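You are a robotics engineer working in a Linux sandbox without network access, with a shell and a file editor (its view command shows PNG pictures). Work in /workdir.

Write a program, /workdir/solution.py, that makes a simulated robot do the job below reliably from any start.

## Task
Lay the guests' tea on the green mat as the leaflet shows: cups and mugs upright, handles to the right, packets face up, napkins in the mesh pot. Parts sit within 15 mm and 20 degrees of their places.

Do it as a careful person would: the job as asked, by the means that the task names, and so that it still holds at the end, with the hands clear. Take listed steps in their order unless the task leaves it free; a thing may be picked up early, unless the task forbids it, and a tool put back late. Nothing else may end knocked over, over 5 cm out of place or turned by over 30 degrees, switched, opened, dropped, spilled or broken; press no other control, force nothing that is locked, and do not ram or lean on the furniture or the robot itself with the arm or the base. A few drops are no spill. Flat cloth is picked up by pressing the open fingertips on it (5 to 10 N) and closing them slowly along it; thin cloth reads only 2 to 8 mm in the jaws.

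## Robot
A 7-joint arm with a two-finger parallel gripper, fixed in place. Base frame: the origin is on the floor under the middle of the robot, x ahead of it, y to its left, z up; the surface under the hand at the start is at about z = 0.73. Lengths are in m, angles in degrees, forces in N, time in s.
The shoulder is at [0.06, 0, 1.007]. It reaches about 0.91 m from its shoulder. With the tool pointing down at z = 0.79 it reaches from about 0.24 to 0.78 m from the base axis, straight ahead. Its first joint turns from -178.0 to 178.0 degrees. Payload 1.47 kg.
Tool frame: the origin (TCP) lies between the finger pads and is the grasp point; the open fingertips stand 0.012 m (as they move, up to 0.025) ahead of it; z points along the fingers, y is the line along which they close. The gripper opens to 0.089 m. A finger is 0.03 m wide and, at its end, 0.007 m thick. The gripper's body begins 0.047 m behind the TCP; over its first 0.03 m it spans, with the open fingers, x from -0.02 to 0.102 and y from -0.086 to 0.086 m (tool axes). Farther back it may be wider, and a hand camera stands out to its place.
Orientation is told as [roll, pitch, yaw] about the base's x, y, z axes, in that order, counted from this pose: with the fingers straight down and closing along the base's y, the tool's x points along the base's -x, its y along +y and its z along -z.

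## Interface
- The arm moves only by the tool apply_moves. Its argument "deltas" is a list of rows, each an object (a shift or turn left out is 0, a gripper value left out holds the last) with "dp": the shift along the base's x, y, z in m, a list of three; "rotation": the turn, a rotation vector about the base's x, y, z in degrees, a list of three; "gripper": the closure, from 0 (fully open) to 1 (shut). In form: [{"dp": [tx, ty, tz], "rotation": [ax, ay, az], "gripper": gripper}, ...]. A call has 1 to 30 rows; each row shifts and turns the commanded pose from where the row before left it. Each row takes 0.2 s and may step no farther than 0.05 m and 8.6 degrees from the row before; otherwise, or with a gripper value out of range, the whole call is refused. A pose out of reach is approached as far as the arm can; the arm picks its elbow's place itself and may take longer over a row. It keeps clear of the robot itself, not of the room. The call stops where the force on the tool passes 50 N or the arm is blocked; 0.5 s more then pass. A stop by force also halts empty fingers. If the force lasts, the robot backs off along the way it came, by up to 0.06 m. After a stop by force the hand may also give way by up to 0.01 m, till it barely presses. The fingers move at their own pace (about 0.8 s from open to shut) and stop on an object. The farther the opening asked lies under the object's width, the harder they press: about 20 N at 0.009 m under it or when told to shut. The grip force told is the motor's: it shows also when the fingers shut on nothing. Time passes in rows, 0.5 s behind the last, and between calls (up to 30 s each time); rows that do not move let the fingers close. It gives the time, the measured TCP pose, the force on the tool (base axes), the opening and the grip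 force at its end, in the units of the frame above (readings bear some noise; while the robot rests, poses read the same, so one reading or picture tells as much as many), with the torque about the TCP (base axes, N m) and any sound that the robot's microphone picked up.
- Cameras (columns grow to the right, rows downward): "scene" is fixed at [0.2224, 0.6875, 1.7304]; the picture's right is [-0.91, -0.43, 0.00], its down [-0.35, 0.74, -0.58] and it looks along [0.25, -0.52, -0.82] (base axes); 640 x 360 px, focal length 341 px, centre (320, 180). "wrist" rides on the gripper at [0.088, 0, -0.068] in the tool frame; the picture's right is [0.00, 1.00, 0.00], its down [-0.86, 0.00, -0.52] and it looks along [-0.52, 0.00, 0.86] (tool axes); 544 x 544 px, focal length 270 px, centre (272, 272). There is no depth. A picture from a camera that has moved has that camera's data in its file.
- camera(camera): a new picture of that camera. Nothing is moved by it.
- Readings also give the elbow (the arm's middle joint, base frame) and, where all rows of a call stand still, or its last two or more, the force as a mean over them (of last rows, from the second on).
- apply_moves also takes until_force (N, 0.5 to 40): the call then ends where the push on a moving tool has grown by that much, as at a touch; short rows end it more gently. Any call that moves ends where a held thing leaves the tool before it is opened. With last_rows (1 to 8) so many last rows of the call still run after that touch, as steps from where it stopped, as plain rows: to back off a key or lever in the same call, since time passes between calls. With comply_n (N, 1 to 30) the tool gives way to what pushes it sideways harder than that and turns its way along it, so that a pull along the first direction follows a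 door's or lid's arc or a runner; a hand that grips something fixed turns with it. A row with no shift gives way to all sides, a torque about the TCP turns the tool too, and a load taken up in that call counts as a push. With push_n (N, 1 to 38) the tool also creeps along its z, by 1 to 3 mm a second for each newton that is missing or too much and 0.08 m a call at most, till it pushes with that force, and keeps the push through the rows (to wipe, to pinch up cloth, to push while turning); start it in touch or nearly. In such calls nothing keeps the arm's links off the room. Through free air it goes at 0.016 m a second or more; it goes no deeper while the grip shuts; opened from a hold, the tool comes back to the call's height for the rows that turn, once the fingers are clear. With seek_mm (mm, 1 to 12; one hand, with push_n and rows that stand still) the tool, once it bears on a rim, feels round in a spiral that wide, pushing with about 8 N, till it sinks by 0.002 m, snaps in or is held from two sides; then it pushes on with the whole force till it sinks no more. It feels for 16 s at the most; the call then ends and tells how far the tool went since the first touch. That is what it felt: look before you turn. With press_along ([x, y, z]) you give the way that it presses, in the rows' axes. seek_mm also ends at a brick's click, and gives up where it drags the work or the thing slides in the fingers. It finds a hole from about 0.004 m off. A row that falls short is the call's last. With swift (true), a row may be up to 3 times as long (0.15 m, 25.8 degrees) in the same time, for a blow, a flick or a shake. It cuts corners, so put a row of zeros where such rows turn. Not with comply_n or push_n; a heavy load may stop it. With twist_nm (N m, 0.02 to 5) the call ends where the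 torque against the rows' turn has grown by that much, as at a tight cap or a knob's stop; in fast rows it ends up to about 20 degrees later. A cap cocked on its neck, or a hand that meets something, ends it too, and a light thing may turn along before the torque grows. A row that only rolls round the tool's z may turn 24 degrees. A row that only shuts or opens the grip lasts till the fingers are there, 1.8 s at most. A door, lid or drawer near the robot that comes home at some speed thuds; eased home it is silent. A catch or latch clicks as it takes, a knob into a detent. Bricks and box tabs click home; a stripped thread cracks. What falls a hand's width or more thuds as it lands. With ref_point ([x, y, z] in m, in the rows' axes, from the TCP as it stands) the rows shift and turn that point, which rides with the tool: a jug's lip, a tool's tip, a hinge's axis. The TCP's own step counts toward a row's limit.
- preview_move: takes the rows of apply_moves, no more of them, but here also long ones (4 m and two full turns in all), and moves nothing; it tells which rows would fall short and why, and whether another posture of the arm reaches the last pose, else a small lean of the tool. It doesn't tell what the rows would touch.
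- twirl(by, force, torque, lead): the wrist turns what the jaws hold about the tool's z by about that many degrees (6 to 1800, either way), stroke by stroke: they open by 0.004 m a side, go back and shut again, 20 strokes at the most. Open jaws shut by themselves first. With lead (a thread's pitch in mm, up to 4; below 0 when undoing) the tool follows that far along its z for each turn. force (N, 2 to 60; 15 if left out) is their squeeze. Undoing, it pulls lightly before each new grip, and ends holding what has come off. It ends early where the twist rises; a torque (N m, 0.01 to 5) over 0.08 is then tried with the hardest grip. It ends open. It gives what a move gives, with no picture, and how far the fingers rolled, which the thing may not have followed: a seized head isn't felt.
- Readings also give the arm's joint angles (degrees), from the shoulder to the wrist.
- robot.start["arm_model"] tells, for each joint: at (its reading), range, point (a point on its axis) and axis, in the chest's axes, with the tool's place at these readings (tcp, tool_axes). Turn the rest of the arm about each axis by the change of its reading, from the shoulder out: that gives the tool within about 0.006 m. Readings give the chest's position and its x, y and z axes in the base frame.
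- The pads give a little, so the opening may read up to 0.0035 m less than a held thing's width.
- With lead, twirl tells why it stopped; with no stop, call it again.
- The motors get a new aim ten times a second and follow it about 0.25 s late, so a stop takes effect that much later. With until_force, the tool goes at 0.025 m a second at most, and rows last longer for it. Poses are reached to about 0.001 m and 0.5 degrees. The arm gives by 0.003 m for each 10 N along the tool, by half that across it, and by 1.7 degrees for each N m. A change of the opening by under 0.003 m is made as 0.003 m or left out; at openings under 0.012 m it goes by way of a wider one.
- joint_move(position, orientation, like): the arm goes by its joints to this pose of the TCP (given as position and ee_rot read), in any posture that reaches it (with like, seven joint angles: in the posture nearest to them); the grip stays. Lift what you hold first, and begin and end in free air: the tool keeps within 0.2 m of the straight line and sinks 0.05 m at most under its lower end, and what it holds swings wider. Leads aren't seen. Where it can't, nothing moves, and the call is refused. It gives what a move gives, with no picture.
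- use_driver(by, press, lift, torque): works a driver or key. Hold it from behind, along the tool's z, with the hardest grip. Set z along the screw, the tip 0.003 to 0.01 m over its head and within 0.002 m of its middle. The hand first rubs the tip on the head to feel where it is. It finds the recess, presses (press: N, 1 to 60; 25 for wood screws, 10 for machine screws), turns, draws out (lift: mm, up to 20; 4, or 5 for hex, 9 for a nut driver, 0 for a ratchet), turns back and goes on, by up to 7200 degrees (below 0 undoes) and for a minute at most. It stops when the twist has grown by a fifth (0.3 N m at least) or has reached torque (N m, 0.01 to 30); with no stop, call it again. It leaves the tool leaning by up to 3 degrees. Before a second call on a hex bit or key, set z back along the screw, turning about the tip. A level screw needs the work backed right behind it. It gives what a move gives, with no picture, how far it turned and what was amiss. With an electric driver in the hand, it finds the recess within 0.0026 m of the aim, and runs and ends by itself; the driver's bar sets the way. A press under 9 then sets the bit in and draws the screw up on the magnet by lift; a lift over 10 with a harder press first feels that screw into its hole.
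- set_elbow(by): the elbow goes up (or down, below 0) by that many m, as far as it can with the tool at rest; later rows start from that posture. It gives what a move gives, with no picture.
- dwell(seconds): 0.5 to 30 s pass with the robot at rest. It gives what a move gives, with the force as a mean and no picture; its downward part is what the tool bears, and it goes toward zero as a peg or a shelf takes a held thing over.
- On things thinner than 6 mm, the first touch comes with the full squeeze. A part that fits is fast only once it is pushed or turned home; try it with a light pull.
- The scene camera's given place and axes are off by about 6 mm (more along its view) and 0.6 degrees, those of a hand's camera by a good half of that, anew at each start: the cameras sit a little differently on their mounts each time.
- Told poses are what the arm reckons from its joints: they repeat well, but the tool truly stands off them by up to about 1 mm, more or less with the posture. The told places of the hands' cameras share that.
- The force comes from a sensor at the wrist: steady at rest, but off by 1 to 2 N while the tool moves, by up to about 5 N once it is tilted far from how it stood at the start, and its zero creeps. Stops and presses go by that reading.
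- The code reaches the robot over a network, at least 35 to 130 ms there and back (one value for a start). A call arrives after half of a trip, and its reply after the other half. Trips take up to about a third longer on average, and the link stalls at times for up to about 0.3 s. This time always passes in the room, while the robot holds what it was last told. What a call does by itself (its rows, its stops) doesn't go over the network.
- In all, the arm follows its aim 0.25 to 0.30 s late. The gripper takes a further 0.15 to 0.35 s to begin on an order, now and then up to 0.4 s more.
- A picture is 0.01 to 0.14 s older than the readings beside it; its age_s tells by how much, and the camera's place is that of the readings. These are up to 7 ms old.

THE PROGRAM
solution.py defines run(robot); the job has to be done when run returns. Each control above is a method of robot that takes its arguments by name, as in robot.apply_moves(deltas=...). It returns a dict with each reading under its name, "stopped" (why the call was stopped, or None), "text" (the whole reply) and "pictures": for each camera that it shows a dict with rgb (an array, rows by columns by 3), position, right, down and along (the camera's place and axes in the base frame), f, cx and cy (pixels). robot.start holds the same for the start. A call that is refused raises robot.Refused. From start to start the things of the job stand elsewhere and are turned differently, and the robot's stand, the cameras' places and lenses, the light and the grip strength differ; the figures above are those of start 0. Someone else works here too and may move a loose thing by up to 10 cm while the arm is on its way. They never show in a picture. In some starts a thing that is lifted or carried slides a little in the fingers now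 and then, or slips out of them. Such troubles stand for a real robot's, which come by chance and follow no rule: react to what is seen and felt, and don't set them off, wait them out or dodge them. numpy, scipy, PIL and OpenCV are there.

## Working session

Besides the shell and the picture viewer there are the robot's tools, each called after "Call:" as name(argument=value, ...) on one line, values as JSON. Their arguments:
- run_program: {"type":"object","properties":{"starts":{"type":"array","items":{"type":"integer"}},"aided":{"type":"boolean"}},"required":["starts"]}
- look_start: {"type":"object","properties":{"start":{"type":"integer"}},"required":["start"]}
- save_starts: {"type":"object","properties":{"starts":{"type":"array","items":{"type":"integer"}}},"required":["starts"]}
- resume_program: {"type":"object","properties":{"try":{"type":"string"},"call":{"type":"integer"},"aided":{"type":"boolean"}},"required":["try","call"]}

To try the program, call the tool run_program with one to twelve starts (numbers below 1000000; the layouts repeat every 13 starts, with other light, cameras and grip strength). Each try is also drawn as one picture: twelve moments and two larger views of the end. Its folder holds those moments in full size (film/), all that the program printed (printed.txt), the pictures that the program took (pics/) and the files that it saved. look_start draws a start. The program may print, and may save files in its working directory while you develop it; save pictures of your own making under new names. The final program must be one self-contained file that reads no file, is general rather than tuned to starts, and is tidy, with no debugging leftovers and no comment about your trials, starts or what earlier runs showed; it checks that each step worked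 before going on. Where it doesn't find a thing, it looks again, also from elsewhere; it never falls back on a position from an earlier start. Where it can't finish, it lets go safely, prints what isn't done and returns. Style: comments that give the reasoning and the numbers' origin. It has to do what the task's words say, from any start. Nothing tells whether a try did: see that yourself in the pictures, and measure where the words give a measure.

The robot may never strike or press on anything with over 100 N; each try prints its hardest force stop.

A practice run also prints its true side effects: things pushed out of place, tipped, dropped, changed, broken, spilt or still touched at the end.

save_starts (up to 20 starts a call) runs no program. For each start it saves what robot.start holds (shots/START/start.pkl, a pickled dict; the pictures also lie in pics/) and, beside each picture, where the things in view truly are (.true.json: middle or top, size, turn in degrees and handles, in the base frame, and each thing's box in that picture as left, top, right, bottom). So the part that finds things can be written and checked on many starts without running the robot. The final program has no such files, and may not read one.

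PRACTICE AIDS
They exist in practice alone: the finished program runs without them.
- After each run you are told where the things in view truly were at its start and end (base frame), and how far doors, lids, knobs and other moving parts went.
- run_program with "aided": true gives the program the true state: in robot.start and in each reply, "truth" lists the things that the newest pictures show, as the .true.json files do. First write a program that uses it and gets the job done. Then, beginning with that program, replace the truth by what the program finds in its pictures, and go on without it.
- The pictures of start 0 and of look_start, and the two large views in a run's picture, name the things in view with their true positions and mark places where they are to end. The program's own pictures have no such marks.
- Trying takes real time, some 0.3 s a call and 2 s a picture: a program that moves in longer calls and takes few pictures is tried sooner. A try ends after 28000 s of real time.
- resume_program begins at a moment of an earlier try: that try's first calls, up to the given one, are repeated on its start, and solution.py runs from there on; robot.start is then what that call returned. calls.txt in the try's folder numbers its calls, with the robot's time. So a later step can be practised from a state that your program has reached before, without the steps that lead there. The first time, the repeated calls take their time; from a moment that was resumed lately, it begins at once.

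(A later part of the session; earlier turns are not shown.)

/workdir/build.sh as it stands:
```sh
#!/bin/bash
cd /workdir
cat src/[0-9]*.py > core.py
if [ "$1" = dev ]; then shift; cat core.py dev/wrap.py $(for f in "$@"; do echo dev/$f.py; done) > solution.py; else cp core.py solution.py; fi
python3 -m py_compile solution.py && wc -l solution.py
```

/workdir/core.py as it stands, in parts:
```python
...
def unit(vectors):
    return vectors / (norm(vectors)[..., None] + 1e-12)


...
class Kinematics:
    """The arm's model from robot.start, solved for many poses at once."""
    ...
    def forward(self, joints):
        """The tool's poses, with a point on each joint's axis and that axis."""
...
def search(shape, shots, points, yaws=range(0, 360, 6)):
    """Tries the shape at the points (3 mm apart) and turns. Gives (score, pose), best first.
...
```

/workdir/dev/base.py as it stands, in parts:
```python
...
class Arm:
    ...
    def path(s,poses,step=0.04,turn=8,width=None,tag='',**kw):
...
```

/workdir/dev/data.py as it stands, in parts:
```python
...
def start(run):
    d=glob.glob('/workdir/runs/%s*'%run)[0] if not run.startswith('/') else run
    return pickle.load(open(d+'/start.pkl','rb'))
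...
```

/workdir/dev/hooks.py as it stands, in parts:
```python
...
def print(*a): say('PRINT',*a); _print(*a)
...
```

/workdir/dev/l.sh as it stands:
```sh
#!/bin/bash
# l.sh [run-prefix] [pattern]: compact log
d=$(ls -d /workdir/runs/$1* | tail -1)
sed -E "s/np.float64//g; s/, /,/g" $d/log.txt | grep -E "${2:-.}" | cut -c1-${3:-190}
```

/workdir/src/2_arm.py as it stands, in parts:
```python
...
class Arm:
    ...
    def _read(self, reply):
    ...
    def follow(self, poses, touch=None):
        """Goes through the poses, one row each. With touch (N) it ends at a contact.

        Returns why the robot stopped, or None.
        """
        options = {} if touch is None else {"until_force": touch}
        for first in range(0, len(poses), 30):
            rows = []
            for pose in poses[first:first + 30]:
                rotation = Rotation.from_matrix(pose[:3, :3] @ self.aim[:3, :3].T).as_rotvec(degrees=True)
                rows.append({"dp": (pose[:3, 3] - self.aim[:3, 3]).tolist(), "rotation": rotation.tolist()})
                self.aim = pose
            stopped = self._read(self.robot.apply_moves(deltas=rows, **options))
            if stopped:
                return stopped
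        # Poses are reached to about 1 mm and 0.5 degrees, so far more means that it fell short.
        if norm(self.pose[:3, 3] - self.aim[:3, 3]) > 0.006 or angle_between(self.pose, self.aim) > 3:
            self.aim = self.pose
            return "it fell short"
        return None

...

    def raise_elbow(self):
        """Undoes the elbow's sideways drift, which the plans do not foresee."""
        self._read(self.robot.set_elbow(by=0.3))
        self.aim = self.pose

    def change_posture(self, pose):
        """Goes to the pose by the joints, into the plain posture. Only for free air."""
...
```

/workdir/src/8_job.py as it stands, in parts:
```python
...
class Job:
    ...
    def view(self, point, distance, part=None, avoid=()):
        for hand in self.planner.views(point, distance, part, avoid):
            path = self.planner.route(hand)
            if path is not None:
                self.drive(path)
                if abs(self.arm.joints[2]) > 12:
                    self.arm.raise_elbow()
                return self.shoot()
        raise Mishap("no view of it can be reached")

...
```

```bash
cd /workdir && cat > /tmp/a.py <<'EOF'
import sys,re; sys.path.insert(0,'/workdir/dev')
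from data import *
np.set_printoptions(precision=2,suppress=True,linewidth=200)
for run in ('013','011_start13','011_start22'):
    K=Kinematics(start(run)); d=glob.glob('/workdir/runs/%s*'%run)[0]
    for l in open(d+'/log.txt'):
        m=re.search(r'q(\[[^]]*\])',l)
        if not m: continue
        q=np.array([eval(m.group(1))],float); T,P,A=K.forward(q); S,E,W=P[0,1],P[0,3],P[0,5]
        n=unit(W-S); e=unit((E-S)-n*((E-S)@n)); up=unit(Z-n*n[2]); sw=np.degrees(np.arctan2(np.cross(up,e)@n,up@e))
        print(l.split()[0],q[0].astype(int),'W',W,'E',E,'swivel %.0f'%sw)
EOF
python3 /tmp/a.py
```

```text
#1 [ 100  -22  -63  106  -20   85 -140] W [0.4  0.13 1.33] E [ 0.12 -0.08  1.29] swivel 26
#2 [ -3 -52   0 149   1  66  -3] W [ 0.21 -0.01  1.26] E [-0.14  0.01  1.23] swivel -0
#4 [ 16 -18 -10 142 -14  59 -67] W [0.35 0.02 1.17] E [ 0.02 -0.02  1.3 ] swivel 4
#6 [ -3 -50  -1 170   0  44  -4] W [ 0.2  -0.01  1.13] E [-0.13  0.01  1.24] swivel 1
#8 [ 26   1  15 137 -37  70 142] W [0.32 0.23 1.1 ] E [0.1  0.04 1.3 ] swivel 0
#10 [ 26 -13  16 122 -31  93 125] W [0.3  0.24 1.26] E [0.04 0.01 1.3 ] swivel -4
#11 [ 29 -40 -56 125 -42  67  34] W [ 0.26 -0.25  1.27] E [-0.06 -0.12  1.25] swivel 43
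#12 [ 31 -40 -60 123 -42  68  31] W [ 0.26 -0.26  1.26] E [-0.06 -0.13  1.25] swivel 44
#14 [ 31 -40 -60 123 -42  68  31] W [ 0.26 -0.26  1.26] E [-0.06 -0.13  1.25] swivel 44
#15 [ 119  -49 -116   58  -48   79   18] W [ 0.54 -0.3   1.26] E [ 0.22 -0.18  1.18] swivel 48
#17 [ 119  -49 -116   58  -48   79   18] W [ 0.54 -0.3   1.26] E [ 0.22 -0.18  1.18] swivel 48
#1 [  70  -32  -35  122  -18   86 -139] W [0.33 0.09 1.32] E [ 0.05 -0.12  1.28] swivel 27
#2 [ 15 -27   0 132  -4  60  17] W [0.32 0.07 1.28] E [-0.02 -0.02  1.29] swivel -0
#3 [ 15 -35   2 140  -4  59  19] W [0.27 0.07 1.26] E [-0.06 -0.03  1.28] swivel -2
#5 [ 29  -4  -9 128 -10  60 -55] W [0.4  0.12 1.18] E [0.09 0.01 1.3 ] swivel 1
#7 [ 14 -31   5 160  -4  36  21] W [0.26 0.07 1.13] E [-0.04 -0.02  1.29] swivel -3
#9 [  4  30  50 109 -48  90 154] W [0.39 0.33 1.1 ] E [0.23 0.05 1.24] swivel 23
#11 [  2  18  54 102 -41 101 143] W [0.37 0.34 1.22] E [0.18 0.05 1.28] swivel 16
#12 [  5 -32 -32 136 -14  54 -10] W [ 0.27 -0.17  1.25] E [-0.05 -0.04  1.28] swivel 22
#13 [ 11 -26 -45 126 -11  59 -29] W [ 0.28 -0.23  1.26] E [-0.03 -0.05  1.29] swivel 23
#15 [  2  40 -40  61  27  71 -12] W [ 0.59 -0.18  1.26] E [ 0.28 -0.03  1.21] swivel -27
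#17 [ 37  23 -37  85  16  61  -9] W [0.55 0.08 1.25] E [0.2  0.07 1.26] swivel -15
#19 [ 48  40 -22  60  18  56  -7] W [0.52 0.34 1.23] E [0.23 0.15 1.2 ] swivel -15
#21 [ 89  22 -37  84   0  69  55] W [0.3  0.43 1.27] E [0.09 0.15 1.26] swivel -15
#1 [  67    2    2   96    0   82 -111] W [0.21 0.39 1.33] E [0.08 0.06 1.3 ] swivel 0
#2 [ 51 -27   2 132  -2  59   8] W [0.22 0.21 1.28] E [ 0.   -0.07  1.29] swivel -1
#3 [ 50 -36   0 141  -2  60   6] W [0.2  0.17 1.26] E [-0.02 -0.1   1.27] swivel 0
#5 [ 63  -6  -7 130 -11  60 -63] W [0.26 0.29 1.18] E [0.08 0.02 1.3 ] swivel 1
#7 [ 50 -33   1 161  -2  37   7] W [0.19 0.16 1.13] E [-0.02 -0.09  1.28] swivel -1
#9 [ 63  14  24 122 -40  76 144] W [0.09 0.41 1.09] E [0.09 0.11 1.28] swivel 6
#11 [ 63   4  25 114 -35  89 132] W [0.08 0.41 1.21] E [0.07 0.07 1.3 ] swivel 2
#12 [ 72 -35 -56 127 -27  58  -8] W [ 0.38 -0.01  1.25] E [ 0.06 -0.15  1.26] swivel 37
#13 [ 84 -33 -71 115 -25  64 -24] W [ 0.43 -0.05  1.26] E [ 0.09 -0.15  1.26] swivel 38
#15 [ 31  52 -32  36  26  81  -8] W [0.61 0.21 1.26] E [0.3  0.11 1.15] swivel -27
#17 [ 70  22 -28  83  12  62  -7] W [0.39 0.38 1.26] E [0.14 0.14 1.26] swivel -11
#19 [ 86  32 -15  72  11  51  -6] W [0.19 0.53 1.23] E [0.09 0.2  1.23] swivel -8
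#21 [114   8 -15  97 -12  66  58] W [-0.02  0.44  1.28] E [0.04 0.09 1.29] swivel -2
```

```bash
cd /workdir && python3 - <<'EOF'
s=open('src/2_arm.py').read()
s=s.replace('''    def raise_elbow(self):
        """Undoes the elbow's sideways drift, which the plans do not foresee."""
        self._read(self.robot.set_elbow(by=0.3))
        self.aim = self.pose

''','')
s=s.replace('''        for first in range(0, len(poses), 30):
            rows = []
            for pose in poses[first:first + 30]:
''','''        for stretch in np.array_split(poses, -(-len(poses) // 20)):
            rows = []
            for pose in stretch:
''')
s=s.replace('''            if stopped:
                return stopped
''','''            # On long moves the elbow drifts sideways, which the plans do not foresee.
            if not stopped and touch is None and abs(self.joints[2]) > 15:
                stopped = self._read(self.robot.set_elbow(by=0.3))
            if stopped:
                return stopped
''')
open('src/2_arm.py','w').write(s)
s=open('src/8_job.py').read()
s=s.replace('''                if abs(self.arm.joints[2]) > 12:
                    self.arm.raise_elbow()
''','')
open('src/8_job.py','w').write(s)
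EOF
./build.sh dev hooks
```

```text
1467 solution.py
```

Call:
run_program(starts=[16], aided=true)

```text
start 16: the program ran to its end; ended at 1225 s after 677 calls; force stops 0; side effects: none; picture: runs/014_start16/film.png
truly, at the start (base frame, m): banded saucer middle [0.345, -0.268, 0.74], turned -121.0 degrees; banded cup middle [0.32, 0.4, 0.762], turned -169.0 degrees; banded mug middle [0.427, 0.408, 0.77], turned -169.0 degrees; brass spoon middle [0.666, 0.346, 0.733], turned -115.0 degrees; banded saucer middle [0.314, -0.433, 0.74], turned 41.0 degrees; banded cup middle [0.327, 0.308, 0.762], turned -178.0 degrees; banded mug middle [0.434, 0.317, 0.77], turned -178.0 degrees; brass spoon middle [0.499, 0.116, 0.737], turned -126.0 degrees; orange snack packet middle [0.506, -0.366, 0.741], turned -88.0 degrees; purple snack packet middle [0.483, -0.451, 0.741], turned -84.0 degrees; blue snack packet middle [0.499, -0.289, 0.741], turned -89.0 degrees; small mesh pot middle [0.573, 0.278, 0.774], turned -176.0 degrees; napkin bundle middle [0.662, -0.337, 0.739], turned -26.0 degrees; green tea mat middle [0.427, -0.015, 0.732], turned -90.0 degrees; cup tray middle [0.381, 0.359, 0.738], turned -85.0 degrees; tea setting leaflet middle [0.702, 0.003, 0.863], turned -90.0 degrees
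truly, at the end (base frame, m): banded saucer middle [0.352, 0.121, 0.744], turned -135.0 degrees; banded cup middle [0.405, -0.299, 0.758], turned 136.0 degrees; banded mug middle [0.512, 0.138, 0.77], turned -91.0 degrees; brass spoon middle [0.666, 0.346, 0.733], turned -115.0 degrees; banded saucer middle [0.351, -0.114, 0.744], turned 86.0 degrees; banded cup middle [0.397, 0.347, 0.762], turned 173.0 degrees; banded mug middle [0.514, -0.18, 0.77], turned -89.0 degrees; brass spoon middle [0.578, 0.533, 0.733], turned -135.0 degrees; orange snack packet middle [0.509, 0.063, 0.745], turned -90.0 degrees; purple snack packet middle [0.511, -0.015, 0.745], turned -90.0 degrees; blue snack packet middle [0.511, -0.089, 0.745], turned -90.0 degrees; small mesh pot middle [0.573, 0.278, 0.774], turned -176.0 degrees; napkin bundle middle [0.662, -0.337, 0.739], turned -26.0 degrees; red brittle carton middle [0.395, 0.543, 0.738], turned 2.0 degrees; yellow mailer right inner wall middle [0.392, 0.628, 0.731], turned to 0.0 degrees (shut 90.0, open 0.0); yellow mailer right wall top middle [0.392, 0.663, 0.731], turned to 0.0 degrees (shut 90.0, open 0.0)
truly, parts that move: yellow mailer right lid wing turns from 90 (shut) to 0 (open) degrees: 0 at the start, 0 to 0 on the way, 0 at the end; yellow mailer right inner wall turns from 90 (shut) to 0 (open) degrees: 0 at the start, 0 to 0 on the way, 0 at the end; yellow mailer right wall top turns from 90 (shut) to 0 (open) degrees: 0 at the start, 0 to 0 on the way, 0 at the end
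 again
spoon: there is no free way; looking again
spoon: no view of it can be reached; looking again
spoon: no view of it can be reached; looking again
spoon: no view of it can be reached; looking again
spoon: no view of it can be reached; looking again
spoon: no view of it can be reached; looking again
spoon: no view of it can be reached; looking again
spoon: no view of it can be reached; looking again
spoon: no view of it can be reached; looking again
spoon: no view of it can be reached; looking again
spoon: no view of it can be reached; looking again
spoon: no view of it can be reached; looking again
spoon: no view of it can be reached; looking again
spoon: no view of it can be reached; looking again
spoon: no view of it can be reached; looking again
spoon: no view of it can be reached; looking again
spoon: no view of it can be reached; looking again
spoon: no view of it can be reached; looking again
spoon: no view of it can be reached; looking again
spoon: no view of it can be reached; looking again
pot: no view of it can be reached; looking again
pot: no view of it can be reached; looking again
pot: no view of it can be reached; looking again
pot: no view of it can be reached; looking again
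pot: no view of it can be reached; looking again
pot: no view of it can be reached; looking again
pot: no view of it can be reached; looking again
pot: no view of it can be reached; looking again
pot: no view of it can be reached; looking again
pot: no view of it can be reached; looking again
napkins: no view of it can be reached; looking again
napkins: no view of it can be reached; looking again
napkins: no view of it can be reached; looking again
napkins: no view of it can be reached; looking again
napkins: no view of it can be reached; looking again
napkins: no view of it can be reached; looking again
napkins: no view of it can be reached; looking again
napkins: no view of it can be reached; looking again
napkins: no view of it can be reached; looking again
napkins: no view of it can be reached; looking again
Traceback (most recent call last):
  File "solution.py", line 1465, in run
    try: _run(R)
         ~~~~^^^
  File "solution.py", line 1395, in run
    Job(robot).finish()
    ~~~~~~~~~~~~~~~~~^^
  File "solution.py", line 1388, in finish
    self.view(self.room.mat[:3, 3], 0.4)
    ~~~~~~~~~^^^^^^^^^^^^^^^^^^^^^^^^^^^
  File "solution.py", line 1186, in view
    raise Mishap("no view of it can be reached")
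<run_path>.Mishap: no view of it can be reached
```

```bash
cd /workdir; dev/l.sh 014 '^[^ ]|finds' | grep -v "no view" | head -170
```

```text
FOUND orange packet ('(0.077 -0.352 -0.004 2)',0)
FOUND purple packet ('(0.054 -0.438 -0.004 5)',0)
FOUND blue packet ('(0.070 -0.274 -0.004 1)',0)
FOUND mug ('(0.021 0.330 -0.004 -179)',1)
FOUND mug ('(0.014 0.426 -0.004 -169)',1)
FOUND saucer ('(-0.083 -0.253 -0.004 -0)',0)
FOUND saucer ('(-0.115 -0.419 -0.004 -0)',0)
FOUND cup ('(-0.089 0.322 -0.004 -178)',1)
FOUND cup ('(-0.096 0.418 -0.004 -170)',1)
FOUND spoon ('(0.073 0.132 0.000 -126)',0)
FOUND spoon ('(0.240 0.359 -0.004 -115)',0)
FOUND pot ('(0.148 0.293 -0.004 -0)',0)
FOUND napkins ('(0.233 -0.323 -0.004 64)',1)
FIX ['(0.255 0.017 0.130 0)','(0.274 0.017 0.000 0)','(0.350 0.017 0.128 -180)','(0.533 -0.065 0.000 -7)']
  finds [(0.93,0,'(0.072 0.131 0.000 -126)')]
LOOK spoon 0 (0.072 0.131 0.000 -126) ERR [-0.2 -0.7] dyaw 0 tilt 0 foot 0.734
FETCH spoon [ 0.01  -0.     0.028] yaw 180 lean 15
DELIVER (0.151 0.547 -0.004 -135)
  finds [(0.93,0,'(0.151 0.548 -0.004 -136)')]
LOOK spoon 0 (0.151 0.548 -0.004 -136) ERR [-1.4 -0.4] dyaw -0 tilt 0 foot 0.730
  finds [(0.89,0,'(0.077 -0.353 -0.004 1)')]
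LOOK orange packet 0 (0.077 -0.353 -0.004 1) ERR [-1.5 -2.2] dyaw -0 tilt 0 foot 0.730
FETCH orange packet [0.    0.    0.024] yaw 0 lean 0
DELIVER (0.082 0.075 0.000 0)
  finds [(0.85,0,'(0.081 0.078 0.000 -0)')]
LOOK orange packet 0 (0.081 0.078 0.000 -0) ERR [-1.8 -0.2] dyaw 0 tilt 0 foot 0.734
  finds [(0.92,0,'(0.053 -0.436 -0.004 6)')]
LOOK purple packet 0 (0.053 -0.436 -0.004 6) ERR [-2. -1.] dyaw 0 tilt 0 foot 0.730
FETCH purple packet [0.    0.    0.024] yaw 0 lean 0
DELIVER (0.082 0.000 0.000 0)
  finds [(0.91,0,'(0.082 0.000 0.000 -0)')]
LOOK purple packet 0 (0.082 0.000 0.000 -0) ERR [-1.9  0.1] dyaw 0 tilt 0 foot 0.734
  finds [(0.94,0,'(0.070 -0.274 -0.004 0)')]
LOOK blue packet 0 (0.070 -0.274 -0.004 0) ERR [-1.9 -0.7] dyaw -1 tilt 0 foot 0.730
FETCH blue packet [0.    0.    0.024] yaw 0 lean 0
DELIVER (0.082 -0.075 0.000 0)
  finds [(0.93,0,'(0.083 -0.074 0.000 0)')]
LOOK blue packet 0 (0.083 -0.074 0.000 0) ERR [-0.7 -0.4] dyaw 0 tilt 0 foot 0.734
  finds [(0.97,1,'(0.022 0.333 -0.004 -179)'),(0.79,1,'(-0.081 0.411 -0.004 -178)'),(0.78,1,'(-0.077 0.316 -0.004 172)'),(0.76,1,'(-0.028 0.369 -0.004 94)')]
LOOK mug 1 (0.022 0.333 -0.004 -179) ERR [0.7 0.3] dyaw -1 tilt 180 foot 0.734
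FETCH mug [0.    0.    0.049] yaw 0 lean 0
DELIVER (0.031 -0.413 -0.004 -150)
  finds [(0.99,1,'(0.032 -0.410 -0.004 -148)'),(0.76,1,'(-0.083 -0.406 -0.004 138)')]
LOOK mug 1 (0.032 -0.410 -0.004 -148) ERR [0.6 0.3] dyaw 3 tilt 180 foot 0.730
FETCH mug [0.006 0.    0.047] yaw -0 lean 30
DELIVER (-0.000 -0.407 0.025 -150)
DELIVER (0.006 -0.404 0.032 93)
  finds [(1.01,0,'(0.030 -0.389 -0.004 41)'),(0.76,1,'(-0.077 -0.408 -0.004 -99)'),(0.76,1,'(-0.046 -0.274 -0.004 108)'),(0.73,1,'(-0.062 -0.288 -0.004 -175)')]
LOOK mug 0 (0.030 -0.389 -0.004 41) ERR [-0.1 -0.8] dyaw -0 tilt 0 foot 0.730
FETCH mug [0.    0.    0.049] yaw 0 lean 0
DELIVER (0.085 -0.152 0.000 -90)
  finds [(0.93,0,'(0.087 -0.152 0.000 -92)'),(0.77,1,'(-0.044 -0.225 -0.004 -154)'),(0.76,1,'(-0.046 -0.223 -0.004 -151)')]
LOOK mug 0 (0.087 -0.152 0.000 -92) ERR [0.5 0.1] dyaw -3 tilt 0 foot 0.734
  finds [(0.97,1,'(0.014 0.427 -0.004 -167)'),(0.8,1,'(-0.082 0.420 -0.004 -169)'),(0.77,1,'(-0.076 0.337 -0.004 -165)'),(0.75,1,'(-0.087 0.401 -0.004 169)')]
LOOK mug 1 (0.014 0.427 -0.004 -167) ERR [0.3 0.7] dyaw 2 tilt 180 foot 0.734
FETCH mug [-0.    -0.     0.049] yaw 180 lean 0
DELIVER (0.031 -0.413 -0.004 -150)
  finds [(0.99,1,'(0.031 -0.413 -0.004 -158)'),(0.77,1,'(-0.080 -0.411 -0.004 127)'),(0.72,1,'(-0.089 -0.429 -0.004 78)')]
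LOOK mug 1 (0.031 -0.413 -0.004 -158) ERR [ 0.6 -0.3] dyaw -1 tilt 180 foot 0.730
FETCH mug [0.006 0.    0.047] yaw -0 lean 30
DELIVER (-0.000 -0.407 0.025 -150)
DELIVER (0.006 -0.404 0.032 93)
  finds [(1.01,0,'(0.028 -0.391 -0.004 16)'),(0.75,1,'(-0.078 -0.408 -0.004 -99)'),(0.74,1,'(-0.046 -0.274 -0.004 108)'),(0.73,1,'(-0.062 -0.288 -0.004 -174)')]
LOOK mug 0 (0.028 -0.391 -0.004 16) ERR [-1.3 -1. ] dyaw 0 tilt 0 foot 0.730
FETCH mug [0.    0.    0.049] yaw 0 lean 0
DELIVER (0.085 0.166 0.000 -90)
  finds [(0.84,0,'(0.086 0.167 0.000 -94)')]
LOOK mug 0 (0.086 0.167 0.000 -94) ERR [0.  0.5] dyaw -2 tilt 0 foot 0.734
  finds [(1.0,0,'(-0.083 -0.253 -0.004 -0)')]
LOOK saucer 0 (-0.083 -0.253 -0.004 -0) ERR [-0.2 -0.9] dyaw 0 tilt 0 foot 0.730
FETCH saucer [ 0.031 -0.054  0.03 ] yaw 30 lean 45
DELIVER (-0.075 0.141 0.000 -15)
  finds [(1.0,0,'(-0.075 0.137 0.000 -0)')]
LOOK saucer 0 (-0.075 0.137 0.000 -0) ERR [-0. -0.] dyaw 0 tilt 0 foot 0.734
  finds [(1.0,0,'(-0.115 -0.418 -0.004 -0)')]
LOOK saucer 0 (-0.115 -0.418 -0.004 -0) ERR [-0.7 -0.5] dyaw 0 tilt 0 foot 0.730
FETCH saucer [0.054 0.031 0.03 ] yaw -60 lean 45
DELIVER (-0.075 -0.105 0.000 45)
  finds [(1.0,0,'(-0.076 -0.098 0.000 -0)')]
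LOOK saucer 0 (-0.076 -0.098 0.000 -0) ERR [ 0.  -0.3] dyaw 0 tilt 0 foot 0.734
  finds [(0.95,1,'(-0.087 0.324 -0.004 -179)'),(0.76,1,'(-0.051 0.436 -0.004 145)'),(0.75,1,'(-0.201 0.267 -0.004 -154)'),(0.74,1,'(-0.132 0.350 -0.004 -114)')]
LOOK cup 1 (-0.087 0.324 -0.004 -179) ERR [ 1.4 -0.1] dyaw -1 tilt 180 foot 0.734
FETCH cup [0.006 0.    0.035] yaw -0 lean 30
DELIVER (0.004 -0.305 0.025 -30)
PRINT cup: there is no free way; looking again
DELIVER (-0.087 0.324 -0.004 -179)
  finds [(0.95,1,'(-0.087 0.324 -0.004 -177)'),(0.81,1,'(-0.118 0.363 -0.004 121)'),(0.79,1,'(-0.137 0.428 -0.004 -115)'),(0.77,1,'(-0.122 0.420 -0.004 -139)')]
LOOK cup 1 (-0.087 0.324 -0.004 -177) ERR [ 0.4 -0.6] dyaw 1 tilt 180 foot 0.734
FETCH cup [0.006 0.    0.035] yaw -0 lean 30
DELIVER (0.004 -0.305 0.025 -30)
PRINT cup: there is no free way; looking again
DELIVER (-0.087 0.324 -0.004 -177)
  finds [(0.95,1,'(-0.087 0.323 -0.004 -177)'),(0.76,1,'(-0.123 0.421 -0.004 -137)'),(0.76,1,'(-0.116 0.363 -0.004 150)'),(0.76,1,'(-0.131 0.371 -0.004 126)')]
LOOK cup 1 (-0.087 0.323 -0.004 -177) ERR [ 0.4 -0.6] dyaw 1 tilt 180 foot 0.734
FETCH cup [0.006 0.    0.035] yaw -0 lean 30
DELIVER (0.004 -0.305 0.025 -30)
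PRINT cup: there is no free way; looking again
DELIVER (-0.087 0.323 -0.004 -177)
  finds [(0.95,1,'(-0.087 0.323 -0.004 -178)'),(0.8,1,'(-0.117 0.363 -0.004 121)'),(0.78,1,'(-0.137 0.428 -0.004 -115)'),(0.75,1,'(-0.047 0.438 -0.004 148)')]
LOOK cup 1 (-0.087 0.323 -0.004 -178) ERR [ 1.2 -0.4] dyaw -0 tilt 180 foot 0.734
FETCH cup [0.006 0.    0.035] yaw -0 lean 30
PRINT cup: it is no longer where it was; looking again
  finds [(0.92,1,'(-0.015 0.364 -0.004 175)'),(0.77,1,'(-0.137 0.430 -0.004 -115)'),(0.76,1,'(-0.117 0.364 -0.004 122)'),(0.74,1,'(-0.120 0.419 -0.004 149)')]
  finds [(0.9,1,'(-0.017 0.361 -0.004 175)'),(0.77,1,'(-0.099 0.308 -0.004 -130)'),(0.76,1,'(-0.122 0.378 -0.004 134)'),(0.75,1,'(-0.100 0.364 -0.004 0)')]
LOOK cup 1 (-0.017 0.361 -0.004 175) ERR [ 1.7 -0.4] dyaw 2 tilt 180 foot 0.734
FETCH cup [0.006 0.    0.035] yaw -0 lean 30
DELIVER (0.004 -0.305 0.025 -30)
PRINT cup: there is no free way; looking again
DELIVER (-0.017 0.361 -0.004 175)
  finds [(0.9,1,'(-0.017 0.361 -0.004 176)'),(0.76,1,'(-0.122 0.377 -0.004 -125)'),(0.75,1,'(-0.104 0.368 -0.004 -3)'),(0.74,1,'(-0.098 0.309 -0.004 -126)')]
LOOK cup 1 (-0.017 0.361 -0.004 176) ERR [ 2.  -0.2] dyaw 3 tilt 180 foot 0.734
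FETCH cup [0.006 0.    0.035] yaw -0 lean 30
PRINT cup: it is no longer where it was; looking again
  finds [(0.9,1,'(-0.017 0.361 -0.004 175)'),(0.76,1,'(-0.099 0.310 -0.004 -127)'),(0.76,1,'(-0.122 0.377 -0.004 -125)'),(0.75,1,'(-0.030 0.443 -0.004 150)')]
LOOK cup 1 (-0.017 0.361 -0.004 175) ERR [ 2.3 -0. ] dyaw 2 tilt 180 foot 0.734
FETCH cup [0.006 0.    0.035] yaw -0 lean 30
DELIVER (0.004 -0.305 0.025 -30)
PRINT cup: there is no free way; looking again
DELIVER (-0.017 0.361 -0.004 175)
  finds [(0.9,1,'(-0.017 0.361 -0.004 174)'),(0.77,1,'(-0.030 0.444 -0.004 151)'),(0.76,1,'(-0.122 0.379 -0.004 -125)'),(0.75,1,'(-0.103 0.361 -0.004 5)')]
LOOK cup 1 (-0.017 0.361 -0.004 174) ERR [ 1.3 -0. ] dyaw 1 tilt 180 foot 0.734
FETCH cup [0.006 0.    0.035] yaw -0 lean 30
DELIVER (0.004 -0.305 0.025 -30)
PRINT cup: there is no free way; looking again
DELIVER (-0.017 0.361 -0.004 174)
  finds [(0.9,1,'(-0.016 0.361 -0.004 174)'),(0.76,1,'(-0.098 0.308 -0.004 -129)'),(0.76,1,'(-0.104 0.366 -0.004 -1)'),(0.76,1,'(-0.122 0.378 -0.004 -126)')]
LOOK cup 1 (-0.016 0.361 -0.004 174) ERR [ 2.8 -0.1] dyaw 1 tilt 180 foot 0.734
FETCH cup [0.006 0.    0.035] yaw -0 lean 30
DELIVER (0.004 -0.305 0.025 -30)
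PRINT cup: there is no free way; looking again
DELIVER (-0.016 0.361 -0.004 174)
  finds [(0.9,1,'(-0.016 0.362 -0.004 173)'),(0.77,1,'(-0.109 0.437 -0.004 151)'),(0.74,1,'(-0.103 0.363 -0.004 4)'),(0.74,1,'(-0.099 0.309 -0.004 -128)')]
LOOK cup 1 (-0.016 0.362 -0.004 173) ERR [1.6 0.5] dyaw 1 tilt 180 foot 0.734
FETCH cup [0.006 0.    0.035] yaw -0 lean 30
PRINT cup: it is no longer where it was; looking again
  finds [(0.92,1,'(-0.094 0.417 -0.004 -169)'),(0.75,1,'(0.036 0.338 -0.004 -50)'),(0.73,1,'(-0.134 0.388 -0.004 124)'),(0.73,1,'(-0.208 0.336 -0.004 -124)')]
LOOK cup 1 (-0.094 0.417 -0.004 -169) ERR [ 1.1 -0.9] dyaw 1 tilt 180 foot 0.734
FETCH cup [0.006 0.    0.035] yaw -0 lean 30
DELIVER (0.004 -0.305 0.025 -30)
PRINT cup: there is no free way; looking again
DELIVER (-0.094 0.417 -0.004 -169)
  finds [(0.92,1,'(-0.093 0.417 -0.004 -169)'),(0.76,1,'(-0.126 0.305 -0.004 126)'),(0.72,1,'(-0.133 0.387 -0.004 -115)')]
LOOK cup 1 (-0.093 0.417 -0.004 -169) ERR [ 1.  -0.4] dyaw -0 tilt 180 foot 0.734
FETCH cup [0.006 0.    0.035] yaw -0 lean 30
DELIVER (0.004 -0.305 0.025 -30)
PRINT cup: there is no free way; looking again
DELIVER (-0.093 0.417 -0.004 -169)
  finds [(0.92,1,'(-0.093 0.415 -0.004 -171)'),(0.73,1,'(-0.045 0.452 -0.004 160)'),(0.73,1,'(-0.113 0.319 -0.004 -137)'),(0.72,1,'(-0.132 0.381 -0.004 126)')]
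LOOK cup 1 (-0.093 0.415 -0.004 -171) ERR [ 1.1 -0.5] dyaw -1 tilt 180 foot 0.734
FETCH cup [0.006 0.    0.035] yaw -0 lean 30
DELIVER (0.004 -0.305 0.025 -30)
PRINT cup: there is no free way; looking again
DELIVER (-0.093 0.415 -0.004 -171)
  finds [(0.91,1,'(-0.091 0.414 -0.004 -172)'),(0.74,1,'(-0.137 0.432 -0.004 -115)'),(0.73,1,'(-0.053 0.451 -0.004 160)')]
LOOK cup 1 (-0.091 0.414 -0.004 -172) ERR [1.4 0. ] dyaw -0 tilt 180 foot 0.734
FETCH cup [0.006 0.    0.035] yaw -0 lean 30
DELIVER (0.004 -0.305 0.025 -30)
PRINT cup: there is no free way; looking again
DELIVER (-0.091 0.414 -0.004 -172)
  finds [(0.91,1,'(-0.092 0.413 -0.004 -171)'),(0.75,1,'(-0.124 0.436 -0.004 42)'),(0.73,1,'(-0.132 0.381 -0.004 126)')]
LOOK cup 1 (-0.092 0.413 -0.004 -171) ERR [ 1.2 -0.3] dyaw 0 tilt 180 foot 0.734
FETCH cup [0.006 0.    0.035] yaw -0 lean 30
DELIVER (0.004 -0.305 0.025 -30)
PRINT cup: there is no free way; looking again
DELIVER (-0.092 0.413 -0.004 -171)
  finds [(0.92,1,'(-0.091 0.412 -0.004 -172)'),(0.75,1,'(-0.137 0.433 -0.004 -115)'),(0.74,1,'(-0.127 0.305 -0.004 124)'),(0.72,1,'(-0.111 0.318 -0.004 -141)')]
LOOK cup 1 (-0.091 0.412 -0.004 -172) ERR [ 1.5 -0.5] dyaw -1 tilt 180 foot 0.734
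FETCH cup [0.006 0.    0.035] yaw -0 lean 30
DELIVER (0.004 -0.305 0.025 -30)
PRINT cup: there is no free way; looking again
```

```bash
cd /workdir && wc -l src/*.py dev/* build.sh && cat src/1_geometry.py src/2_arm.py
```

```text
  135 src/1_geometry.py
  205 src/2_arm.py
  130 src/3_pictures.py
  130 src/4_finding.py
  243 src/5_things.py
   87 src/6_room.py
  126 src/7_planning.py
  339 src/8_job.py
   88 dev/base.py
   36 dev/data.py
   24 dev/e1.py
   24 dev/e2.py
   31 dev/e3.py
   22 dev/e4.py
   14 dev/e5.py
   34 dev/e6.py
   12 dev/g.py
   51 dev/hooks.py
    4 dev/l.sh
   18 dev/m.py
   15 dev/m2.py
   15 dev/show.py
    6 dev/t0.py
   26 dev/t1.py
   12 dev/t2.py
   17 dev/vis0.py
   21 dev/wrap.py
    5 build.sh
 1870 total
"""Lays the guests' tea on the green mat, in the order of the leaflet's steps:
packets, mugs, saucers, cups, spoons, mesh pot, napkins.

The scene camera finds the mat roughly. The hand camera is then calibrated on the mat's
printed lines and finds every part by fitting its outline. Each move is planned against a
model of the hand, the parts, the leaflet and the wall. A part is looked at before it is
gripped and after it is put down, and is taken again if it is not where it belongs.

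Lengths are in m and angles in degrees. Poses are 4 x 4 matrices in the base frame. The
mat's frame has x pointing away from the guests and y to their left.
"""
import itertools

import cv2
import numpy as np
from scipy import ndimage, optimize
from scipy.spatial.transform import Rotation

X, Y, Z = np.eye(3)


class Mishap(Exception):
    """A move did not work as planned; the caller looks again and retries."""


# ---------------------------------------------------------------------------- geometry

def shift(x=0.0, y=0.0, z=0.0):
    pose = np.eye(4)
    pose[:3, 3] = x, y, z
    return pose


def turn(axis, angle):
    pose = np.eye(4)
    pose[:3, :3] = cv2.Rodrigues(np.radians(angle) * np.asarray(axis, float))[0]
    return pose


def nudge(values):
    """The pose change made of three shifts and a rotation vector."""
    return shift(*values[:3]) @ turn(values[3:6], 1.0)


def inverse(pose):
    return np.linalg.inv(pose)


def apply(pose, points):
    """Points (n, 3) carried by one pose, or by each of a stack of poses."""
    return np.asarray(points) @ np.swapaxes(pose[..., :3, :3], -1, -2) + pose[..., None, :3, 3]


def norm(vectors):
    return np.linalg.norm(vectors, axis=-1)


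def unit(vectors):
    return vectors / (norm(vectors)[..., None] + 1e-12)


def wrap(angle):
    return (angle + 180.0) % 360.0 - 180.0


def bearing(vector):
    return np.degrees(np.arctan2(vector[..., 1], vector[..., 0]))


def angle_between(pose, other):
    cosine = (np.trace(pose[:3, :3].T @ other[:3, :3]) - 1) / 2
    return np.degrees(np.arccos(np.clip(cosine, -1, 1)))


def apart(pose, other):
    """The distance between two poses as seen from above."""
    return norm(pose[:2, 3] - other[:2, 3])


def circle(radius, z=0.0, count=48):
    angles = np.linspace(0, 2 * np.pi, count, endpoint=False)
    return np.column_stack([radius * np.cos(angles), radius * np.sin(angles), np.full(count, z)])


def polygon(corners, spacing):
    """Points along a closed polygon, and the direction of the side that each lies on."""
    corners = np.asarray(corners, float)
    points, tangents = [], []
    for start, end in zip(corners, np.roll(corners, -1, axis=0)):
        count = max(1, int(norm(end - start) / spacing))
        points += [start + (end - start) * (k + 0.5) / count for k in range(count)]
        tangents += [unit(end - start)] * count
    return np.array(points), np.array(tangents)


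def rectangle(half_x, half_y, z=0.0):
    return np.array([[half_x, half_y, z], [-half_x, half_y, z],
                     [-half_x, -half_y, z], [half_x, -half_y, z]])


class Solid:
    """A box (three half sizes) or a cylinder along z (radius and half height)."""

    def __init__(self, pose, *half):
        self.pose, self.half = pose, np.array(half)
        self.reach = norm(self.half)

    def moved(self, pose):
        return Solid(pose @ self.pose, *self.half)

    def distance(self, points):
        """Signed distance of the points from the surface, below zero inside."""
        local = np.abs((points - self.pose[:3, 3]) @ self.pose[:3, :3])
        if len(self.half) == 2:
            local = np.stack([np.hypot(local[..., 0], local[..., 1]), local[..., 2]], axis=-1)
        over = local - self.half
        return norm(np.maximum(over, 0)) + np.minimum(over.max(axis=-1), 0)

    def hides(self, eye, points):
        """Which of the points the solid hides from the eye."""
        start = (eye - self.pose[:3, 3]) @ self.pose[:3, :3]
        ray = (points - eye) @ self.pose[:3, :3] + 1e-12
        flat = slice(0, 3) if len(self.half) == 3 else slice(2, 3)
        half = self.half if len(self.half) == 3 else self.half[1:]
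        ends = np.stack([(-half - start[flat]) / ray[..., flat], (half - start[flat]) / ray[..., flat]])
        enter, leave = ends.min(axis=0).max(axis=-1), ends.max(axis=0).min(axis=-1)
        if len(self.half) == 2:
            square = (ray[..., :2] ** 2).sum(axis=-1)
            middle = -(ray[..., :2] @ start[:2]) / square
            spread = middle ** 2 - (start[:2] @ start[:2] - self.half[0] ** 2) / square
            spread = np.where(spread > 0, np.sqrt(np.abs(spread)), -1.0)
            enter, leave = np.maximum(enter, middle - spread), np.minimum(leave, middle + spread)
        return (enter < leave) & (enter < 1) & (leave > 0)


# ---------------------------------------------------------------------------- the arm

OPEN = 0.089
DOWN = turn(X, 180)             # fingers down, with the camera's side of the hand toward +x
TOLD_ZERO = turn(Y, 180)        # the pose from which the robot counts its orientation
CAMERA_PLACE = np.array([0.088, 0.0, -0.068])


def finger_swing(width):
    """The angle (rad) of the 55 mm links that carry the fingers, as seen in the pictures."""
    return np.arcsin((width / 2 - 0.009) / 0.055)


def finger_reach(width):
    """How far the fingertips stand ahead of the TCP: 12 mm when open, 25 mm when shut."""
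    return 0.055 * np.cos(finger_swing(width)) - 0.030


def hand_at(point, yaw=0.0, tilt=0.0, roll=0.0):
    """A tool pose whose camera side faces yaw. A tilt above zero raises the camera side."""
    return shift(*point) @ turn(Z, yaw) @ DOWN @ turn(Y, tilt) @ turn(X, roll)


def finger_balls(width):
    """Balls (x, y, z, radius) in the tool frame that fill both pads."""
    tip, pad = finger_reach(width), width / 2
    balls = [(x, pad + 0.0035, tip - back, 0.0035) for back in (0.0035, 0.009) for x in (-0.0115, 0, 0.0115)]
    balls += [(x, pad + 0.006, tip - back, 0.006) for back in (0.018, 0.027, 0.036) for x in (-0.009, 0, 0.009)]
    return np.vstack([balls, np.array(balls) * (1, -1, 1, 1)])


def knuckle_balls(width):
    """Balls that fill the links between the pads and the gripper's body."""
    tip, pad = finger_reach(width), width / 2
    balls = [(x, pad + out, tip - back, 0.008)
             for out, back in ((0.009, 0.046), (0.017, 0.054), (0.026, 0.061)) for x in (-0.005, 0.005)]
    root = np.array([0, 0.035, -0.091])
    bend = root + turn(X, np.degrees(finger_swing(OPEN) - finger_swing(width)))[:3, :3] @ (0, 0.044, 0.019)
    pivot = np.array([0, pad + 0.026, tip - 0.061])
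    balls += [(*point, 0.007) for point in (bend, (bend + pivot) / 2, (2 * bend + root) / 3)]
    return np.vstack([balls, np.array(balls) * (1, -1, 1, 1)])


# The gripper's body, the flange, the camera on its strut and the plug opposite it.
BODY_BALLS = np.array(
    [(x, y, -0.058, 0.011) for x in (-0.017, 0, 0.017) for y in np.linspace(-0.04, 0.04, 5)]
    + [(0, y, -0.085, 0.034) for y in (-0.02, 0, 0.02)] + [(0, y, -0.122, 0.039) for y in (-0.015, 0.015)]
    + [(0, 0, z, 0.043) for z in (-0.155, -0.185, -0.215)] + [(0, 0, -0.255, 0.052)]
    + [(0.094, 0, -0.080, 0.022), (0.062, 0, -0.105, 0.014), (-0.045, 0, -0.102, 0.022)])


class Kinematics:
    """The arm's model from robot.start, solved for many poses at once."""

    def __init__(self, start):
        model = start["arm_model"]
        chest = np.eye(4)
        chest[:3, :3], chest[:3, 3] = np.transpose(start["chest axes"]), start["chest position"]
        self.zero = np.array(model["at"])
        # 6 degrees in reserve, since the arm's own choice of elbow differs a little from ours.
        self.low, self.high = np.transpose(model["range"]) + np.array([[6.0], [-6.0]])
        self.points = apply(chest, model["point"])
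        self.axes = unit(np.array(model["axis"]) @ chest[:3, :3].T)
        self.tool = np.eye(4)
        self.tool[:3, :3], self.tool[:3, 3] = np.transpose(model["tool_axes"]), model["tcp"]
        self.tool = chest @ self.tool
        self.shoulder = self.points[1]

    def forward(self, joints):
        """The tool's poses, with a point on each joint's axis and that axis."""
        chain = np.tile(np.eye(4), (len(joints), 1, 1))
        points, axes = [], []
        for point, axis, angle in zip(self.points, self.axes, np.radians(joints - self.zero).T):
            points.append(chain[:, :3, :3] @ point + chain[:, :3, 3])
            axes.append(chain[:, :3, :3] @ axis)
            link = np.tile(np.eye(4), (len(joints), 1, 1))
            link[:, :3, :3] = Rotation.from_rotvec(angle[:, None] * axis).as_matrix()
            link[:, :3, 3] = point - link[:, :3, :3] @ point
            chain = chain @ link
        return chain @ self.tool, np.stack(points, axis=1), np.stack(axes, axis=1)

    def refine(self, poses, joints, rounds):
        """Damped least squares that draws the elbow upright. Gives the joints and which hit."""
        for _ in range(rounds):
            tools, points, axes = self.forward(joints)
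            twist = Rotation.from_matrix(poses[:, :3, :3] @ np.swapaxes(tools[:, :3, :3], 1, 2)).as_rotvec()
            error = np.hstack([poses[:, :3, 3] - tools[:, :3, 3], 0.25 * twist])
            rates = np.concatenate([np.cross(axes, tools[:, None, :3, 3] - points), 0.25 * axes], axis=2)
            pull = np.zeros_like(joints)
            pull[:, 2] = -0.1 * np.radians(joints[:, 2])
            rest = error - np.einsum("nji,nj->ni", rates, pull)
            solved = np.linalg.solve(np.swapaxes(rates, 1, 2) @ rates + 1e-4 * np.eye(6), rest[..., None])
            step = np.degrees(pull + (rates @ solved)[..., 0])
            step *= np.minimum(1, 20 / (np.abs(step).max(axis=1, keepdims=True) + 1e-9))
            joints = np.clip(joints + step, self.low, self.high)
        return joints, norm(error) < 0.001

    def solve(self, poses):
        """Joints in the plain posture: the elbow up, the arm swung toward the wrist."""
        joints = np.tile([0.0, 0, 0, 100, 0, 78, 0], (len(poses), 1))
        joints[:, 0] = bearing(poses[:, :3, 3] - 0.2 * poses[:, :3, 2] - self.shoulder)
        joints[:, 6] = wrap(joints[:, 0] - yaw_of(poses))
        joints, hit = self.refine(poses, np.clip(joints, self.low, self.high), 22)
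        # A nearly straight elbow is slow and soft, and a forearm rolled far over is a dead end.
        return joints, hit & (joints[:, 3] > 27) & (np.abs(joints[:, 4]) < 115)

    def follow(self, poses, joints):
        """Joints along a path from the given ones on, or None where the arm cannot follow."""
        track = [np.array([joints], float)]
        for pose in poses:
            joints, hit = self.refine(pose[None], track[-1], 4)
            if not hit[0]:
                joints, hit = self.refine(pose[None], joints, 8)
            if not hit[0] or np.abs(joints - track[-1]).max() > 35:
                return None
            track.append(joints)
        return np.vstack(track[1:])

    def wrist_balls(self, joints):
        """Balls (n, m, 4) that fill the wrist's housing and the forearm."""
        _, points, axes = self.forward(joints)
        wrist = points[:, 5]
        centres = [wrist + 0.035 * axes[:, 5], wrist - 0.035 * axes[:, 5]]
        centres += [wrist - back * axes[:, 4] for back in (0.0, 0.06, 0.12, 0.18, 0.24)]
        radii = np.tile([[0.05]] * 2 + [[0.06]] * 5, (len(joints), 1, 1))
        return np.concatenate([np.stack(centres, axis=1), radii], axis=2)


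def yaw_of(poses):
    """Where the camera side of a tool pose faces, once its lean is taken out."""
    return np.degrees(np.arctan2(poses[..., 1, 0] + poses[..., 0, 1], poses[..., 0, 0] - poses[..., 1, 1]))


def blend(start, end, spin=None):
    """Poses from start to end, at most 15 mm and 6 degrees apart; spin is the turn about z."""
    yaws = yaw_of(start), yaw_of(end)
    spin = wrap(yaws[1] - yaws[0]) if spin is None else spin
    leans = [Rotation.from_matrix((turn(Z, -yaw) @ pose @ DOWN)[:3, :3]).as_rotvec(degrees=True)
             for yaw, pose in zip(yaws, (start, end))]
    way = end[:3, 3] - start[:3, 3]
    count = int(max(norm(way) / 0.015, (abs(spin) + norm(leans[1] - leans[0])) / 6)) + 1
    return [shift(*(start[:3, 3] + part * way)) @ turn(Z, yaws[0] + part * spin)
            @ turn(leans[0] + part * (leans[1] - leans[0]), 1.0) @ DOWN
            for part in np.arange(1, count + 1) / count]


class Arm:
    """Sends moves, and keeps the commanded pose, from which the robot counts its rows."""

    def __init__(self, robot):
        self.robot = robot
        self.kinematics = Kinematics(robot.start)
        self._read(robot.start)
        self.aim = self.pose

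    def _read(self, reply):
        self.pose = shift(*reply["position"])
        self.pose[:3, :3] = Rotation.from_euler("xyz", reply["ee_rot"], degrees=True).as_matrix()
        self.pose = self.pose @ TOLD_ZERO
        self.joints = np.array(reply["joint angles"])
        self.width, self.squeeze = reply["grip_width"], reply["grasp_force"]
        if reply["stopped"]:
            self.aim = self.pose
        return reply["stopped"]

    def follow(self, poses, touch=None):
        """Goes through the poses, one row each. With touch (N) it ends at a contact.

        Returns why the robot stopped, or None.
        """
        options = {} if touch is None else {"until_force": touch}
        for stretch in np.array_split(poses, -(-len(poses) // 20)):
            rows = []
            for pose in stretch:
                rotation = Rotation.from_matrix(pose[:3, :3] @ self.aim[:3, :3].T).as_rotvec(degrees=True)
                rows.append({"dp": (pose[:3, 3] - self.aim[:3, 3]).tolist(), "rotation": rotation.tolist()})
                self.aim = pose
            stopped = self._read(self.robot.apply_moves(deltas=rows, **options))
            # On long moves the elbow drifts sideways, which the plans do not foresee.
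            if not stopped and touch is None and abs(self.joints[2]) > 15:
                stopped = self._read(self.robot.set_elbow(by=0.3))
            if stopped:
                return stopped
        # Poses are reached to about 1 mm and 0.5 degrees, so far more means that it fell short.
        if norm(self.pose[:3, 3] - self.aim[:3, 3]) > 0.006 or angle_between(self.pose, self.aim) > 3:
            self.aim = self.pose
            return "it fell short"
        return None

    def go(self, pose, touch=None):
        return self.follow(blend(self.aim, pose), touch)

    def grip(self, width):
        closure = float(np.clip(1 - width / OPEN, 0, 1))
        self._read(self.robot.apply_moves(deltas=[{"gripper": closure}]))

    def change_posture(self, pose):
        """Goes to the pose by the joints, into the plain posture. Only for free air."""
        joints, _ = self.kinematics.solve(pose[None])
        angles = Rotation.from_matrix((pose @ inverse(TOLD_ZERO))[:3, :3]).as_euler("xyz", degrees=True)
        self._read(self.robot.joint_move(position=pose[:3, 3].tolist(), orientation=angles.tolist(),
                                         like=joints[0].tolist()))
        self.aim = self.pose
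```

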